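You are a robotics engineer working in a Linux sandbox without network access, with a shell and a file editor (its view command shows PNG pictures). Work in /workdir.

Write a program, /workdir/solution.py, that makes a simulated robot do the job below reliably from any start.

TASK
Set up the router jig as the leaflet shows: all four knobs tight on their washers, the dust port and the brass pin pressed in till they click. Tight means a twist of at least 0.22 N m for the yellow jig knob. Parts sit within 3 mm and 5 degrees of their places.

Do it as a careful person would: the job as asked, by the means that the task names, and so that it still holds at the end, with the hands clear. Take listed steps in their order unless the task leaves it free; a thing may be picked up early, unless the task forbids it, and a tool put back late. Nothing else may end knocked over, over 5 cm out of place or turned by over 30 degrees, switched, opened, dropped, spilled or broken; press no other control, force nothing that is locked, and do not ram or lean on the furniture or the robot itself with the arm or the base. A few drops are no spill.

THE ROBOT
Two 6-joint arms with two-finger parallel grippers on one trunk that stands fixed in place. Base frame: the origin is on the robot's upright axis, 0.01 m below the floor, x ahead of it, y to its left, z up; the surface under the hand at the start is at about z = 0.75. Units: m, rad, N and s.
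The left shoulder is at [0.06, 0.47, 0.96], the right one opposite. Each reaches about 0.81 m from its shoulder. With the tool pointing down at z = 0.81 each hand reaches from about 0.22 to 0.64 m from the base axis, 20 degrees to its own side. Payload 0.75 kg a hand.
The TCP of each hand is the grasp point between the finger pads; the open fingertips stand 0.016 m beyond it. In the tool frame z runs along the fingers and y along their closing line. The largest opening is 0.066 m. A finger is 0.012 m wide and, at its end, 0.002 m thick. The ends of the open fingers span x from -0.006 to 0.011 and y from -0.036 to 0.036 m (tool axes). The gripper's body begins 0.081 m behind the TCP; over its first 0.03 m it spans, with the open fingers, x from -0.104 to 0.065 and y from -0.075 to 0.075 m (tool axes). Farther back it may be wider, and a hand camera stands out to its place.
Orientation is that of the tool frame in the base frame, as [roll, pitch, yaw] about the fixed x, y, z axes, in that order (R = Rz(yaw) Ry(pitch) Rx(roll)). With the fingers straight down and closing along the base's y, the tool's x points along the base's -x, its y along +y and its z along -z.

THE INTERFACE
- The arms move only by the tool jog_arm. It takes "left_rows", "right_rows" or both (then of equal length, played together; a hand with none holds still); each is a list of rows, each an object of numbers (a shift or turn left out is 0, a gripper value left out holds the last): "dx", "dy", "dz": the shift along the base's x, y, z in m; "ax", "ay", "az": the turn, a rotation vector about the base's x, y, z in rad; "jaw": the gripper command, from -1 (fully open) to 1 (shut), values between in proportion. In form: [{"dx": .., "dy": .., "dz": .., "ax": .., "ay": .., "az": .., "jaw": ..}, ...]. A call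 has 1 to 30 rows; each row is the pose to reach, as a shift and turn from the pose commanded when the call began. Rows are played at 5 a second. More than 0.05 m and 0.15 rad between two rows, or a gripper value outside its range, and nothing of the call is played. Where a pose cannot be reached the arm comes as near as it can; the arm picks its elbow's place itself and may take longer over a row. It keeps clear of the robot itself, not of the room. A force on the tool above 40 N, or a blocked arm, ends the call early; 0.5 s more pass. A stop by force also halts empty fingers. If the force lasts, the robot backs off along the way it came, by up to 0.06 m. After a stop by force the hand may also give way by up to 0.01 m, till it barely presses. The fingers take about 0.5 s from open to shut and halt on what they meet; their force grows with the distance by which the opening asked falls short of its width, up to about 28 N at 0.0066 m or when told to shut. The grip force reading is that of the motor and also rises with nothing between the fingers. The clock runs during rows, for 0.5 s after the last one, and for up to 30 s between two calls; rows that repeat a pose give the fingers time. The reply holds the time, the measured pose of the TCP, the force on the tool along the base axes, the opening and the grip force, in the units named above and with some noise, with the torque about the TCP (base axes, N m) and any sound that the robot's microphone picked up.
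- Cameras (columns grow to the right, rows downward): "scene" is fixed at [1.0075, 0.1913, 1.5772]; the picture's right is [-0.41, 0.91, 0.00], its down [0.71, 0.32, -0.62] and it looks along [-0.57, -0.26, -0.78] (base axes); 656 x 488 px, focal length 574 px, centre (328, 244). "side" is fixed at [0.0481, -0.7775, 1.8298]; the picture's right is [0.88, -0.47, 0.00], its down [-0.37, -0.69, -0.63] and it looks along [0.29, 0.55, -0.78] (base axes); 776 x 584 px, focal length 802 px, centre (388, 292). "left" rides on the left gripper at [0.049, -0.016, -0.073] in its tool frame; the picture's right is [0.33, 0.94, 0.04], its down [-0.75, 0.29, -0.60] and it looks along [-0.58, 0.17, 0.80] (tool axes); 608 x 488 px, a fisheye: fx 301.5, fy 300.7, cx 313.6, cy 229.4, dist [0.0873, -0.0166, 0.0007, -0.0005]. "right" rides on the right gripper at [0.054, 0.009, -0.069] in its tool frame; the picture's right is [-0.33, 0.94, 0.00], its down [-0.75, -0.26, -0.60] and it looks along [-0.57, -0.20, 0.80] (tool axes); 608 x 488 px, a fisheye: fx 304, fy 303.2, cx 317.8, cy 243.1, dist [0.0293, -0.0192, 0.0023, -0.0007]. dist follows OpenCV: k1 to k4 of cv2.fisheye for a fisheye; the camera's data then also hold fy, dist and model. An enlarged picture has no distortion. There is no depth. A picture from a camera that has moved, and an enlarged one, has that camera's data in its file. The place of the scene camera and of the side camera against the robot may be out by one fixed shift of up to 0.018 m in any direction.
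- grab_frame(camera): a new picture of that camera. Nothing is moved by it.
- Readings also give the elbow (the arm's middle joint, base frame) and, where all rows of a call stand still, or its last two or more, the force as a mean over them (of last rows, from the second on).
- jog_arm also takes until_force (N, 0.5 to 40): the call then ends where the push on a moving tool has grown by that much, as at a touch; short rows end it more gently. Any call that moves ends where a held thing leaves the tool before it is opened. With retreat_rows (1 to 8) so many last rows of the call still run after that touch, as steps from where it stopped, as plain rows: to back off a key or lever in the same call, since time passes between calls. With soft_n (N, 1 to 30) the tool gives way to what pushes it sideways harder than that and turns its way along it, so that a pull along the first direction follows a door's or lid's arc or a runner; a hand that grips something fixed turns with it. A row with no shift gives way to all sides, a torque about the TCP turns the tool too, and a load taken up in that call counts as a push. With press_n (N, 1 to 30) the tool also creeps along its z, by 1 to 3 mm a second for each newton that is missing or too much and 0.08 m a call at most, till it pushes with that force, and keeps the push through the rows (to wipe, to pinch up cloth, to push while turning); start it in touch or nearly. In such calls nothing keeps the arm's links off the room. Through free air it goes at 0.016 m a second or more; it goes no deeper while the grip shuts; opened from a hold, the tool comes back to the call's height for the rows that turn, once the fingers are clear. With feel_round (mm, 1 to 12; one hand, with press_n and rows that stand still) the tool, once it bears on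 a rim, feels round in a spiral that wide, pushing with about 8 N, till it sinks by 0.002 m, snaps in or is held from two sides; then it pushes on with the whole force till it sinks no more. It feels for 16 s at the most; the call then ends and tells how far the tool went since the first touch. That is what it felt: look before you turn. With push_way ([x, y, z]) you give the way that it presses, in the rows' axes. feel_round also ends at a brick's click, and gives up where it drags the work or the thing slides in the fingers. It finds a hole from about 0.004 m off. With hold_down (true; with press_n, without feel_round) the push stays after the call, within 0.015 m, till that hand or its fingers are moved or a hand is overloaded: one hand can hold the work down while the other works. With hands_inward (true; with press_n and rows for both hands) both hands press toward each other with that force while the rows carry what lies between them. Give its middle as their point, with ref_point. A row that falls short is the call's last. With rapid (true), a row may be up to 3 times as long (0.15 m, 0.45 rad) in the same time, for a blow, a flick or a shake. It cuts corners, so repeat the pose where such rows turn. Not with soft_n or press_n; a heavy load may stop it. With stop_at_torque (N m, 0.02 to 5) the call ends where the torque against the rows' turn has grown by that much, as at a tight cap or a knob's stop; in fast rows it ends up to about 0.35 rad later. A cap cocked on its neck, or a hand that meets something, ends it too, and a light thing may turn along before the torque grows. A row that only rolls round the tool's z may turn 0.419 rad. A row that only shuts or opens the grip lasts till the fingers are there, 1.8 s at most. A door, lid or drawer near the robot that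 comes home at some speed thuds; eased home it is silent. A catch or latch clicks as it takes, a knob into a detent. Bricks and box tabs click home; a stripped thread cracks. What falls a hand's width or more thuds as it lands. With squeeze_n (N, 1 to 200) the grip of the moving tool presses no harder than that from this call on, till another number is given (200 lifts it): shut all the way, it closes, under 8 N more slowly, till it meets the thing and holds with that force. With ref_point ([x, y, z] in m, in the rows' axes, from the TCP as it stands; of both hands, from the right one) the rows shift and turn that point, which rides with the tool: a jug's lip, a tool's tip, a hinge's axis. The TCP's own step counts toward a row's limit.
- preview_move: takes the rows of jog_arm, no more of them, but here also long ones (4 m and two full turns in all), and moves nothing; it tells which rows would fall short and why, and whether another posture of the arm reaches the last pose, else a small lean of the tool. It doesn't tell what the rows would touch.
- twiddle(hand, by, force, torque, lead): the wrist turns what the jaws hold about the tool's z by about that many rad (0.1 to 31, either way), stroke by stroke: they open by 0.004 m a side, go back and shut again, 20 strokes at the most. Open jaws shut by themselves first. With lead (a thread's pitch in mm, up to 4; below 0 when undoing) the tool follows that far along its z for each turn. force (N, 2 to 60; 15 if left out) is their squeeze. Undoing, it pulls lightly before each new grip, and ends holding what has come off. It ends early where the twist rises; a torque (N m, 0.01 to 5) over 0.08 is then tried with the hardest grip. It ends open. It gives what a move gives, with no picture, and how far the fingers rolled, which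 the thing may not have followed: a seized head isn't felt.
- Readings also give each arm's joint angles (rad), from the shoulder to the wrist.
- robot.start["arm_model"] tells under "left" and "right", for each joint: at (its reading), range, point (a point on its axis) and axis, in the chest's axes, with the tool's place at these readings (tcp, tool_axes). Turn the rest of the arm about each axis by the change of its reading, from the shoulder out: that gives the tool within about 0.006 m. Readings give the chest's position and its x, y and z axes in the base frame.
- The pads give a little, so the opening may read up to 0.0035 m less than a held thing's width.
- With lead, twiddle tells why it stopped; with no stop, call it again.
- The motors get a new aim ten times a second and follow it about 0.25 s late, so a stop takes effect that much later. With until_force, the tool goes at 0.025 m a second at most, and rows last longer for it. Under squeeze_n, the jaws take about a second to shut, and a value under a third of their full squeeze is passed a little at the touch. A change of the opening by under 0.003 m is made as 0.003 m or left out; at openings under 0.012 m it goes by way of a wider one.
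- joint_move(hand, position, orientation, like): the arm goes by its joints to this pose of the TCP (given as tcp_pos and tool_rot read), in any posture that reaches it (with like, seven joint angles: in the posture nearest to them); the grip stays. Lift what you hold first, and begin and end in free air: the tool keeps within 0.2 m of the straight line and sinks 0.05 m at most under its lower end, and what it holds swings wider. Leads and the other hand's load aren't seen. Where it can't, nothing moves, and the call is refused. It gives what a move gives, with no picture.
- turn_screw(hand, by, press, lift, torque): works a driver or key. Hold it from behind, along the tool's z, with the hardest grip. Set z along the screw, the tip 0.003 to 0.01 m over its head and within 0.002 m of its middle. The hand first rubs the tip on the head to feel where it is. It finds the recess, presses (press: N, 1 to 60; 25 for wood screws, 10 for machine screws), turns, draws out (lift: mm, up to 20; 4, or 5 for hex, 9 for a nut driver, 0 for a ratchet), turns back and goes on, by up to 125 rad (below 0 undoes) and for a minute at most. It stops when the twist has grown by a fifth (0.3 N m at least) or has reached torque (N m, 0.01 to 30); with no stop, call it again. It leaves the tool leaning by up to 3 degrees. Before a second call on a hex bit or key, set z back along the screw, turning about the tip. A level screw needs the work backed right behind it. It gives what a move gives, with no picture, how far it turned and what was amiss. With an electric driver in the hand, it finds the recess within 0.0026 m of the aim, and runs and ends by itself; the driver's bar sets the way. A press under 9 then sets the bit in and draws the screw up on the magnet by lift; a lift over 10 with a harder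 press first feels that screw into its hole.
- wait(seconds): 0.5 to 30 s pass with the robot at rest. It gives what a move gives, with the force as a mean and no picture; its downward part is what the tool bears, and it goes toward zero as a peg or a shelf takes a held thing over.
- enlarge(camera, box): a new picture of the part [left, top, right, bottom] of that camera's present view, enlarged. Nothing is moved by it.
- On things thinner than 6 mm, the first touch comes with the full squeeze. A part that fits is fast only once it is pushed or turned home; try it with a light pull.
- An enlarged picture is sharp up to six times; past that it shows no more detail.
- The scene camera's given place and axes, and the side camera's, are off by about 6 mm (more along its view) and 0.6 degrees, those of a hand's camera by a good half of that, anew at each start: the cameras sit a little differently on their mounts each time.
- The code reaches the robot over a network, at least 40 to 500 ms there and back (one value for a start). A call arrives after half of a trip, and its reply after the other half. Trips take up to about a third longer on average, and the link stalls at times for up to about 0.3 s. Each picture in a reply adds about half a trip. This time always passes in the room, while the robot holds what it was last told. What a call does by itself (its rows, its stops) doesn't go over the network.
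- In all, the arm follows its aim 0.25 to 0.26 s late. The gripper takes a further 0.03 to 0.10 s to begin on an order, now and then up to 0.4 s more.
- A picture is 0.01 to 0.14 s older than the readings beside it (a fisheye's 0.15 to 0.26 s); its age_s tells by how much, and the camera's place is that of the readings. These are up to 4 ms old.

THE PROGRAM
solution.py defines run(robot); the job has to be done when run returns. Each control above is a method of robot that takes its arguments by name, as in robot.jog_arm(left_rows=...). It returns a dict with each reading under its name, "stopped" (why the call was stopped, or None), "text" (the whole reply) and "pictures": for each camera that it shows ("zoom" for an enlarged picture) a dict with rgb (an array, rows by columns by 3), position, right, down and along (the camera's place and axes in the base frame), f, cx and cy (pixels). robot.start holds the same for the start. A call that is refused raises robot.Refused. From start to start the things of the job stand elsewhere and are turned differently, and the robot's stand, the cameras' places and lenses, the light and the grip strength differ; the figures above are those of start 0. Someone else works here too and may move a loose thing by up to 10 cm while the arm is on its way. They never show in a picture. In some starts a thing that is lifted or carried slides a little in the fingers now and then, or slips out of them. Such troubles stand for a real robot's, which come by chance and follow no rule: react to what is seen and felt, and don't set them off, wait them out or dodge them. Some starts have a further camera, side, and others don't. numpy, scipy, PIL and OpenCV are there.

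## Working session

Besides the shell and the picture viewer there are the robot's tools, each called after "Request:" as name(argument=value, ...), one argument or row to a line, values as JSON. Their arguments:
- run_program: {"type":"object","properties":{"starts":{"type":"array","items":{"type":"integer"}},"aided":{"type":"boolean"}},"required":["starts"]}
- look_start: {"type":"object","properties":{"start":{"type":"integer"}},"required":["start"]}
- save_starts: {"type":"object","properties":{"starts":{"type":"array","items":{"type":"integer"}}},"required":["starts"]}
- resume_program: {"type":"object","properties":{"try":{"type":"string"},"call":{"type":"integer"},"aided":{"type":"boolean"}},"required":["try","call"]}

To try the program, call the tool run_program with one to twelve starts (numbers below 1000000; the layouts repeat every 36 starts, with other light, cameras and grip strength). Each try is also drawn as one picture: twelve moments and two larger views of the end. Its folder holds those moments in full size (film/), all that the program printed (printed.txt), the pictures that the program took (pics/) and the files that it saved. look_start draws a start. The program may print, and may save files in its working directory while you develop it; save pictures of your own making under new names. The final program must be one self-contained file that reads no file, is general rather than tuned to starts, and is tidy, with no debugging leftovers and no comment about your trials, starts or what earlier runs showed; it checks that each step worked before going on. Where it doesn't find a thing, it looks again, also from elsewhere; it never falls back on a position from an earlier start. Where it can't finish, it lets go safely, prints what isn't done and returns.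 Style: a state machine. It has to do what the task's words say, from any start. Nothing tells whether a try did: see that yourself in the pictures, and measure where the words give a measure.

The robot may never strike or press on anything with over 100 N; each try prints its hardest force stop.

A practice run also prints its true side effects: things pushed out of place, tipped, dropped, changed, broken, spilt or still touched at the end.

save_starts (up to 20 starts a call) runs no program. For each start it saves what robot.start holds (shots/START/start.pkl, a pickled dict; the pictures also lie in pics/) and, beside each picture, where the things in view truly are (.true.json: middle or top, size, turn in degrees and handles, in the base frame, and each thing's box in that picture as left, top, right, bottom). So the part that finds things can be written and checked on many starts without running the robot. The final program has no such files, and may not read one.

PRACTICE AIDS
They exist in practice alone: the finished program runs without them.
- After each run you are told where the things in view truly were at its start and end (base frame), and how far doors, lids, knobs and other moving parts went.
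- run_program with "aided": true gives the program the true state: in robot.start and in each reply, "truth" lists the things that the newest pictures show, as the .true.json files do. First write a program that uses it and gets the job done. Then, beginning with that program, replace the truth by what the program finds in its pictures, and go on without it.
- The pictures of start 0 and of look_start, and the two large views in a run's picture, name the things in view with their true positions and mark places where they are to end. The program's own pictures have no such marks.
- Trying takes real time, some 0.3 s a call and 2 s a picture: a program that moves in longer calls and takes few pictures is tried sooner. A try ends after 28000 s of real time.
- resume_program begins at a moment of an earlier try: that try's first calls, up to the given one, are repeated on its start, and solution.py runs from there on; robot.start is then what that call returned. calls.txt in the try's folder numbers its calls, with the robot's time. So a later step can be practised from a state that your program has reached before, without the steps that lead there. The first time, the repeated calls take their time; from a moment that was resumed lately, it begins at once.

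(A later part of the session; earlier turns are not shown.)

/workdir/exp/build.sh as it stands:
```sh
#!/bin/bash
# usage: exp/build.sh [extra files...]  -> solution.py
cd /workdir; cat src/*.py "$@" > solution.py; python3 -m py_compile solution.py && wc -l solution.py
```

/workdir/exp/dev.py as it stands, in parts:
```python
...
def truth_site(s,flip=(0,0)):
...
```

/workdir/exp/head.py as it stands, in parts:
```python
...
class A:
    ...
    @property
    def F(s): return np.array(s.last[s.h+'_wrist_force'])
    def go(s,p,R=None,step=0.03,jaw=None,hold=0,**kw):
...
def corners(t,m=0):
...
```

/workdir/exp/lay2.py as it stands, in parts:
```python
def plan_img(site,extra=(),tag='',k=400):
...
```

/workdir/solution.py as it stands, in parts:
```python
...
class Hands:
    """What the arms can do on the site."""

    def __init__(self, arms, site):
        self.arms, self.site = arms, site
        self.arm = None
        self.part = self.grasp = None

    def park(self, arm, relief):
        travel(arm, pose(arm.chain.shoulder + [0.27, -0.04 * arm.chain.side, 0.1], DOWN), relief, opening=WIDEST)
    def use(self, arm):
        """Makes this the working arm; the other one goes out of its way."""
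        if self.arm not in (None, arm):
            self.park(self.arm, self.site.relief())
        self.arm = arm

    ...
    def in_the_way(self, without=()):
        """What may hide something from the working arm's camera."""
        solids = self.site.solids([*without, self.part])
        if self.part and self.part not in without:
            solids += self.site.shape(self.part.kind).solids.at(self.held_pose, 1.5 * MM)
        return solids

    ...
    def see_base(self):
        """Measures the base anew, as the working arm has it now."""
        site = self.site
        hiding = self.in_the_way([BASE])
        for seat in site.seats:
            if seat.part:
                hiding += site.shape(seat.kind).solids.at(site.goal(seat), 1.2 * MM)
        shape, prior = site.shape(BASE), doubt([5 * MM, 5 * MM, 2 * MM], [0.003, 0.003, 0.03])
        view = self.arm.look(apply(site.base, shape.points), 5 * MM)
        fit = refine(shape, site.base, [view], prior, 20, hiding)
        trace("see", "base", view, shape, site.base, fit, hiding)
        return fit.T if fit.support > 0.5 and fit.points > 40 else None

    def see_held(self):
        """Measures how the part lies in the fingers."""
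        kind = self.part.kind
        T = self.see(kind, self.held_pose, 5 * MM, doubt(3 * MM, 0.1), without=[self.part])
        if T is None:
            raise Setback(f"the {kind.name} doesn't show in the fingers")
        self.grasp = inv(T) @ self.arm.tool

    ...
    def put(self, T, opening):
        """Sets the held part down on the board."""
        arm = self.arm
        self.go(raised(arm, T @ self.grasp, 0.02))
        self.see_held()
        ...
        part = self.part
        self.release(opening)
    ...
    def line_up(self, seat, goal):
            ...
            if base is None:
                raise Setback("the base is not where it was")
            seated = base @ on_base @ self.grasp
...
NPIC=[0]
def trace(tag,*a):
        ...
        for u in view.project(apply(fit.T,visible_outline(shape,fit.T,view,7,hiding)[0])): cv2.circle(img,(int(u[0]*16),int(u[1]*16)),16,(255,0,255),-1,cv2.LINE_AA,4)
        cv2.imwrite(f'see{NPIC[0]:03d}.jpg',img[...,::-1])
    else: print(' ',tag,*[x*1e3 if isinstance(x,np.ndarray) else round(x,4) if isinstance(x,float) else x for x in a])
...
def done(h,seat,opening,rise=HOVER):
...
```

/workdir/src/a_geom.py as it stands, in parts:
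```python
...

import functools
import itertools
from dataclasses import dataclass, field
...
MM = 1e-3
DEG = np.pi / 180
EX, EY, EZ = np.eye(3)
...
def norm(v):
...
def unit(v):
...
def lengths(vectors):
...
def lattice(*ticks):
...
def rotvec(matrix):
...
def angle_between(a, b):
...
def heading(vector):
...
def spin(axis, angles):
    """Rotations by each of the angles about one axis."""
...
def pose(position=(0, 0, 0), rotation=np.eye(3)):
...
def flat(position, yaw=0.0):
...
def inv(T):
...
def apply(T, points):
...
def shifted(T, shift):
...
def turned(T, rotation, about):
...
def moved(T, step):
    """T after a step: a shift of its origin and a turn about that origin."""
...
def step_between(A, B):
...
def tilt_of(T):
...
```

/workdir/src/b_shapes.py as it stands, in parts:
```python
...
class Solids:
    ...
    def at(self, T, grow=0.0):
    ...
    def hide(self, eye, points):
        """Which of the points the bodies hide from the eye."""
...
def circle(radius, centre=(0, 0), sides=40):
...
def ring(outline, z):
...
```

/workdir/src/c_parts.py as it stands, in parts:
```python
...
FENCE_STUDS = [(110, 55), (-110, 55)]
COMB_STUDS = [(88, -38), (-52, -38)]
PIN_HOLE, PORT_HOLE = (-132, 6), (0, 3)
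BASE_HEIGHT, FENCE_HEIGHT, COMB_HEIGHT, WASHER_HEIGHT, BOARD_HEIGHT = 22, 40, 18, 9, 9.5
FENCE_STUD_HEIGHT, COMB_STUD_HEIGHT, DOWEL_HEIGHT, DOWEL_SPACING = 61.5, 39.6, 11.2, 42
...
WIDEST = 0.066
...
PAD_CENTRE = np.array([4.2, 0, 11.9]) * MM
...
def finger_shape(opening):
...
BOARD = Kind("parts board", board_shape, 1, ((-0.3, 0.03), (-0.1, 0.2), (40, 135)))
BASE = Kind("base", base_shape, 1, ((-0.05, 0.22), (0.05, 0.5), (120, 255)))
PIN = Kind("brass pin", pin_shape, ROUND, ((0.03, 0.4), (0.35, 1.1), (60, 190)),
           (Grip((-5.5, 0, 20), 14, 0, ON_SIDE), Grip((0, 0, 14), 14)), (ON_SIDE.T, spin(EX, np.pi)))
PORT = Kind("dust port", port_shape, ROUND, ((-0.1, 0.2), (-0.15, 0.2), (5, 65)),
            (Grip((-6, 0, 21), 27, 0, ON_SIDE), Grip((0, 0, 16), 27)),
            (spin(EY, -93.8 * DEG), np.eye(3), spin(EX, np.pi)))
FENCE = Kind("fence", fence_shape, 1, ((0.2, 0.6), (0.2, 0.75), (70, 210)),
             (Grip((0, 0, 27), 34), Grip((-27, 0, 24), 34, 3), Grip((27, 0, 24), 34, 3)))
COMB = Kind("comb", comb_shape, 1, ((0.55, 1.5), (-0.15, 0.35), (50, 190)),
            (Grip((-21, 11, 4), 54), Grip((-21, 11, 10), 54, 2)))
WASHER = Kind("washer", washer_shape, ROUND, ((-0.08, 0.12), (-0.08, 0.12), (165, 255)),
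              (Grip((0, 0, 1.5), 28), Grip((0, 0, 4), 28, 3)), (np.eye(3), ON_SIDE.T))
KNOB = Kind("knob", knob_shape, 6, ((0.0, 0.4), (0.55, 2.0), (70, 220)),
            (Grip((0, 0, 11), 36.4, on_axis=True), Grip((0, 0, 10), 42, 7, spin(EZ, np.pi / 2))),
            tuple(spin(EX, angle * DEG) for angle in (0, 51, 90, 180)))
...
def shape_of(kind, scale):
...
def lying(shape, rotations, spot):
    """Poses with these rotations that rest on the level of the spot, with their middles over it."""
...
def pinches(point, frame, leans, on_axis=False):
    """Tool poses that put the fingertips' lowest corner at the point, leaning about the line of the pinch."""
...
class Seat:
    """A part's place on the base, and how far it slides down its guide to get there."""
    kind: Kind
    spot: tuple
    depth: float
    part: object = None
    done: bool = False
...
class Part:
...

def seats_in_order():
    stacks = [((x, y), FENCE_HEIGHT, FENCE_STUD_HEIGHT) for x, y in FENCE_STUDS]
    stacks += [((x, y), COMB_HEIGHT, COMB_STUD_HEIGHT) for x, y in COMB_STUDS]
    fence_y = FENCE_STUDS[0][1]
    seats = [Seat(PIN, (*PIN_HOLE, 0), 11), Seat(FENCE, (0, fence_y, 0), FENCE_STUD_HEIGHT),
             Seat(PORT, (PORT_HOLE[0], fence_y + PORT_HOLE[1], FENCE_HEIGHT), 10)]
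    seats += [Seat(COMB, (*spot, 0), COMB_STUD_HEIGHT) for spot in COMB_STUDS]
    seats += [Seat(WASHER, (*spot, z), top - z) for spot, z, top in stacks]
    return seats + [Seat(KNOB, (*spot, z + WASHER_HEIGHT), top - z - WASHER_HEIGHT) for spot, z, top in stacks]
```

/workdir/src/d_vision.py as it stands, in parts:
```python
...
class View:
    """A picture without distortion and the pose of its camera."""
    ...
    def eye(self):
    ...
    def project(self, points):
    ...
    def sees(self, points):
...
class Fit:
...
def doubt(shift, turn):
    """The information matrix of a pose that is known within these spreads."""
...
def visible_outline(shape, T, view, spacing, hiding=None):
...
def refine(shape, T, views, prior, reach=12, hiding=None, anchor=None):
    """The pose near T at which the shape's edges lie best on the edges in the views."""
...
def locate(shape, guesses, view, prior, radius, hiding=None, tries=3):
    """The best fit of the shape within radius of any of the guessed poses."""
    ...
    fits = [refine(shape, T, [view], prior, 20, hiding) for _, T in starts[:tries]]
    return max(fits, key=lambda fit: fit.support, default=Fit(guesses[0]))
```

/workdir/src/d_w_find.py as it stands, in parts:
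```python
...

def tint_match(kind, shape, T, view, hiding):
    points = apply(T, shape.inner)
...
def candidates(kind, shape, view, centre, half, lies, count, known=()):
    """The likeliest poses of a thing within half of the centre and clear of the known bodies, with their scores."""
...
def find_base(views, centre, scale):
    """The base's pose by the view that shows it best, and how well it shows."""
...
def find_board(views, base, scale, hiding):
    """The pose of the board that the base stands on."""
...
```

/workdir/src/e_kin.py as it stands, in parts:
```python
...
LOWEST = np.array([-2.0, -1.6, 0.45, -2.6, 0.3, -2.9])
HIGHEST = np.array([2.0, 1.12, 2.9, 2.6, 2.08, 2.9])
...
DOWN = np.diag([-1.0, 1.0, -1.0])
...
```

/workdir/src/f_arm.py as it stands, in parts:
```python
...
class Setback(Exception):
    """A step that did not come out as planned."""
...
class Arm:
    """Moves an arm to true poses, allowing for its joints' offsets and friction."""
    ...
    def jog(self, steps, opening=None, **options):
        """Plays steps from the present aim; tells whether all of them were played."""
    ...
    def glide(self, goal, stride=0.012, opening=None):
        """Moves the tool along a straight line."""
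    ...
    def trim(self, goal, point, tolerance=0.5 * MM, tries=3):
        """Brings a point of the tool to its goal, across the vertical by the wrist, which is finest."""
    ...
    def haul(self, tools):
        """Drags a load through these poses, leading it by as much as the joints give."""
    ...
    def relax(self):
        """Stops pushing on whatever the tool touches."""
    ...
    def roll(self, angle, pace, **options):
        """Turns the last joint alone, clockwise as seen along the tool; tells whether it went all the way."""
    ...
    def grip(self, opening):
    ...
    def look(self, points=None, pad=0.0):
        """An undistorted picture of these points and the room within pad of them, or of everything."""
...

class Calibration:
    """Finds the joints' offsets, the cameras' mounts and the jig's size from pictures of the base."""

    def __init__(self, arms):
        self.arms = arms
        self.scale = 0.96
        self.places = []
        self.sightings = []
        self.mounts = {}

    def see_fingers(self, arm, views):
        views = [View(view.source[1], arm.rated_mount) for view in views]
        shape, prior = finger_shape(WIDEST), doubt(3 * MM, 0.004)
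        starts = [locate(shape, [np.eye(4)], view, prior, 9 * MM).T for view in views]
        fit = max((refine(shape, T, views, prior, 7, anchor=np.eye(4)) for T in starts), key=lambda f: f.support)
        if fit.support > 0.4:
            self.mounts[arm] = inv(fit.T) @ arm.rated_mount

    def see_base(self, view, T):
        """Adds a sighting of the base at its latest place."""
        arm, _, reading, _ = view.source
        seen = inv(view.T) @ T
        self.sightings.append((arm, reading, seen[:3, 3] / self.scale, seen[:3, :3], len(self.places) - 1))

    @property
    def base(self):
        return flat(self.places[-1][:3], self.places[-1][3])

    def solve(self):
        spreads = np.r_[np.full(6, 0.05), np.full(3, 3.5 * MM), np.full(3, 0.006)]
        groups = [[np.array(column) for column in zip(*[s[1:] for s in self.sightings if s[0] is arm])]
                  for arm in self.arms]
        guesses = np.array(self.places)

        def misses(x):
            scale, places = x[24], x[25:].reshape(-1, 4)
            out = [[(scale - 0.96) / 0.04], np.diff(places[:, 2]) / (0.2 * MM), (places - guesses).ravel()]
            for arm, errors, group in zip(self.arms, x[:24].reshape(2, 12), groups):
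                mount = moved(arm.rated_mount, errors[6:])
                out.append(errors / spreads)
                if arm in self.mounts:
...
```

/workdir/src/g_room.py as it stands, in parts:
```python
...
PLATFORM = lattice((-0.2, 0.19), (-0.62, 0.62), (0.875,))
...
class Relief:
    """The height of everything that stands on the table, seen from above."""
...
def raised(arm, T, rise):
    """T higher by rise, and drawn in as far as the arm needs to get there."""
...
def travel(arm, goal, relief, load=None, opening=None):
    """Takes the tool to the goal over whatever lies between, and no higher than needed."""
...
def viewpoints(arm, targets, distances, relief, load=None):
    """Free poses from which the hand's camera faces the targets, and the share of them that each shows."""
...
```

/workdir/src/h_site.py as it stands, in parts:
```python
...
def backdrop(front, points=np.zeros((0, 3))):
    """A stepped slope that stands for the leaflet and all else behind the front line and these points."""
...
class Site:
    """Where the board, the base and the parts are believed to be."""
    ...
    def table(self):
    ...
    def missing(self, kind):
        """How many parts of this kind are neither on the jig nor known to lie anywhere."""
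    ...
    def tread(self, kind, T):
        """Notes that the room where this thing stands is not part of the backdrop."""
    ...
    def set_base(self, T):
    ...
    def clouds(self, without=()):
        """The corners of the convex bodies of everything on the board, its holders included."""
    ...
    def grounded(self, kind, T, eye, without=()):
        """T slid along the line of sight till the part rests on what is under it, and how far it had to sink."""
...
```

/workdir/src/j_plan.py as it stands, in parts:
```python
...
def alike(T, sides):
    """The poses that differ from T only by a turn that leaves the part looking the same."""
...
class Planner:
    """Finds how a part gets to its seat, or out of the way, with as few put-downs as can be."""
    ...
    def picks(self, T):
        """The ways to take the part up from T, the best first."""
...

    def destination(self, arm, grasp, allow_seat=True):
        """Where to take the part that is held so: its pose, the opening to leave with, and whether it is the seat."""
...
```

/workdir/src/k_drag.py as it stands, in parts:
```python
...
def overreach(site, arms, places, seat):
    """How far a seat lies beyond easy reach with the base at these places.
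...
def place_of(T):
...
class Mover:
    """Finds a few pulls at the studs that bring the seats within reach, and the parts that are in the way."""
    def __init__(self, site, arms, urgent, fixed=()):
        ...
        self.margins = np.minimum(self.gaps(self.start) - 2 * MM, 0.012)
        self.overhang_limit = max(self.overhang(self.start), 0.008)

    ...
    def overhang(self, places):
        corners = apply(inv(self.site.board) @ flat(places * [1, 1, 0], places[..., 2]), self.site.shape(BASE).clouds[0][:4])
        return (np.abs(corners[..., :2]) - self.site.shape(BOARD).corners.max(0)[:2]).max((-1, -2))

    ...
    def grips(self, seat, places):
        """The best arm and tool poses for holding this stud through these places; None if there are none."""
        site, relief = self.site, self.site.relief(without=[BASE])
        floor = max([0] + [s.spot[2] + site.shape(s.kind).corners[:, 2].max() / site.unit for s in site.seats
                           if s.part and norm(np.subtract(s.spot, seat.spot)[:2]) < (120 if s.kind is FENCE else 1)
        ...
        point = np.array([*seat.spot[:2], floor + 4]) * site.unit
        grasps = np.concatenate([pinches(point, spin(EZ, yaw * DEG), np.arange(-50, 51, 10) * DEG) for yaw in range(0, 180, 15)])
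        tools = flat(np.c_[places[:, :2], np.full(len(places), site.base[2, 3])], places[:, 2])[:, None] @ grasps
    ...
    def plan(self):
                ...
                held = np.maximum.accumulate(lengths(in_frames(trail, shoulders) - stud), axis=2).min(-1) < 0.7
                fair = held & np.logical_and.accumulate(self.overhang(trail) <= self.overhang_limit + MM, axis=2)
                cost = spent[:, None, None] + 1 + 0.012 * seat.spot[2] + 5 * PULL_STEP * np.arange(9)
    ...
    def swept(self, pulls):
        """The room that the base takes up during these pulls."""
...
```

View /workdir/tmp/a.png

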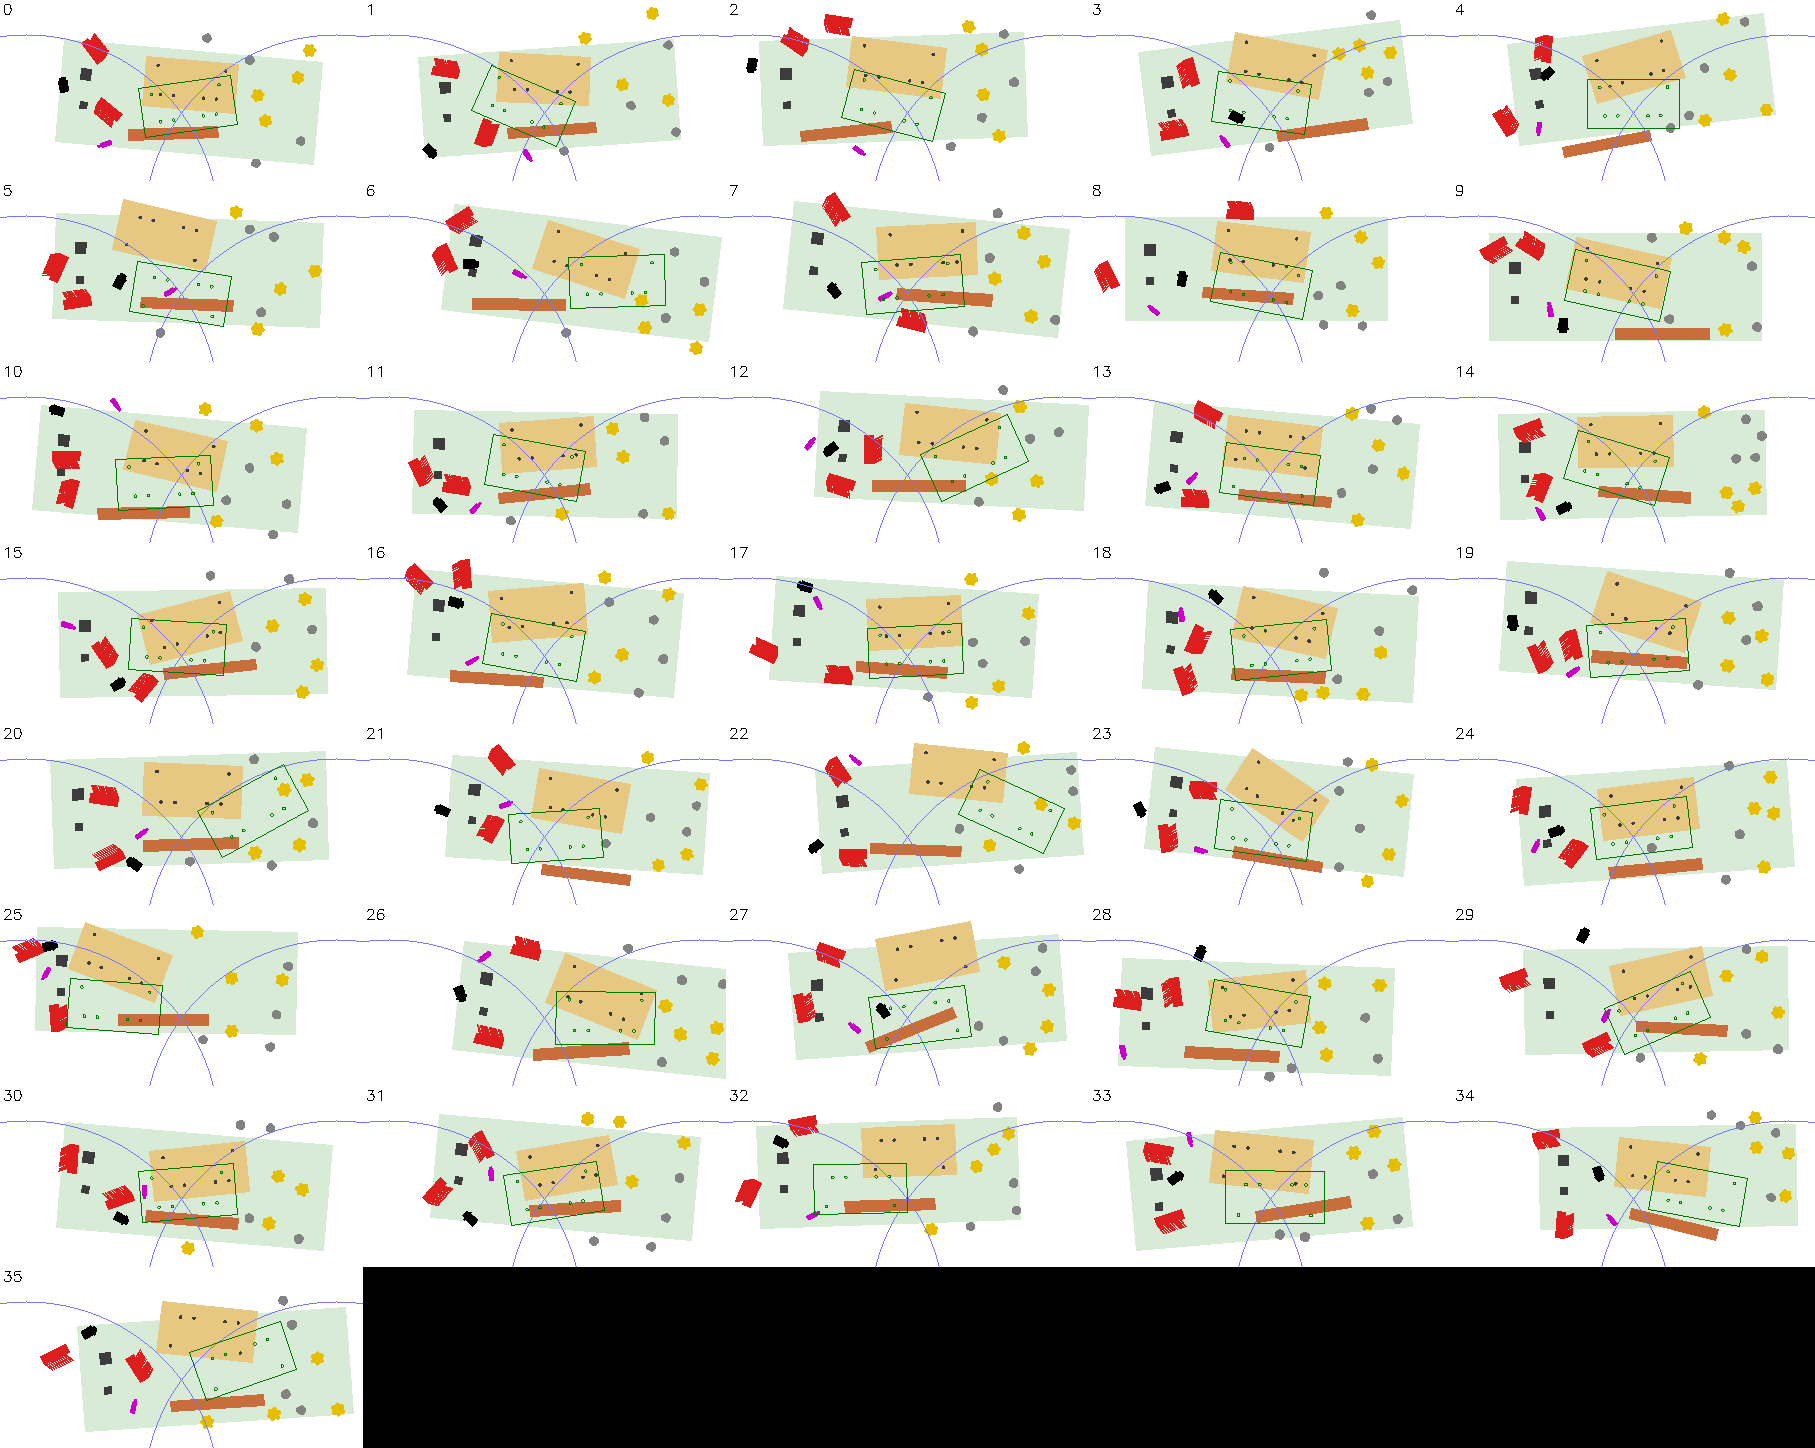

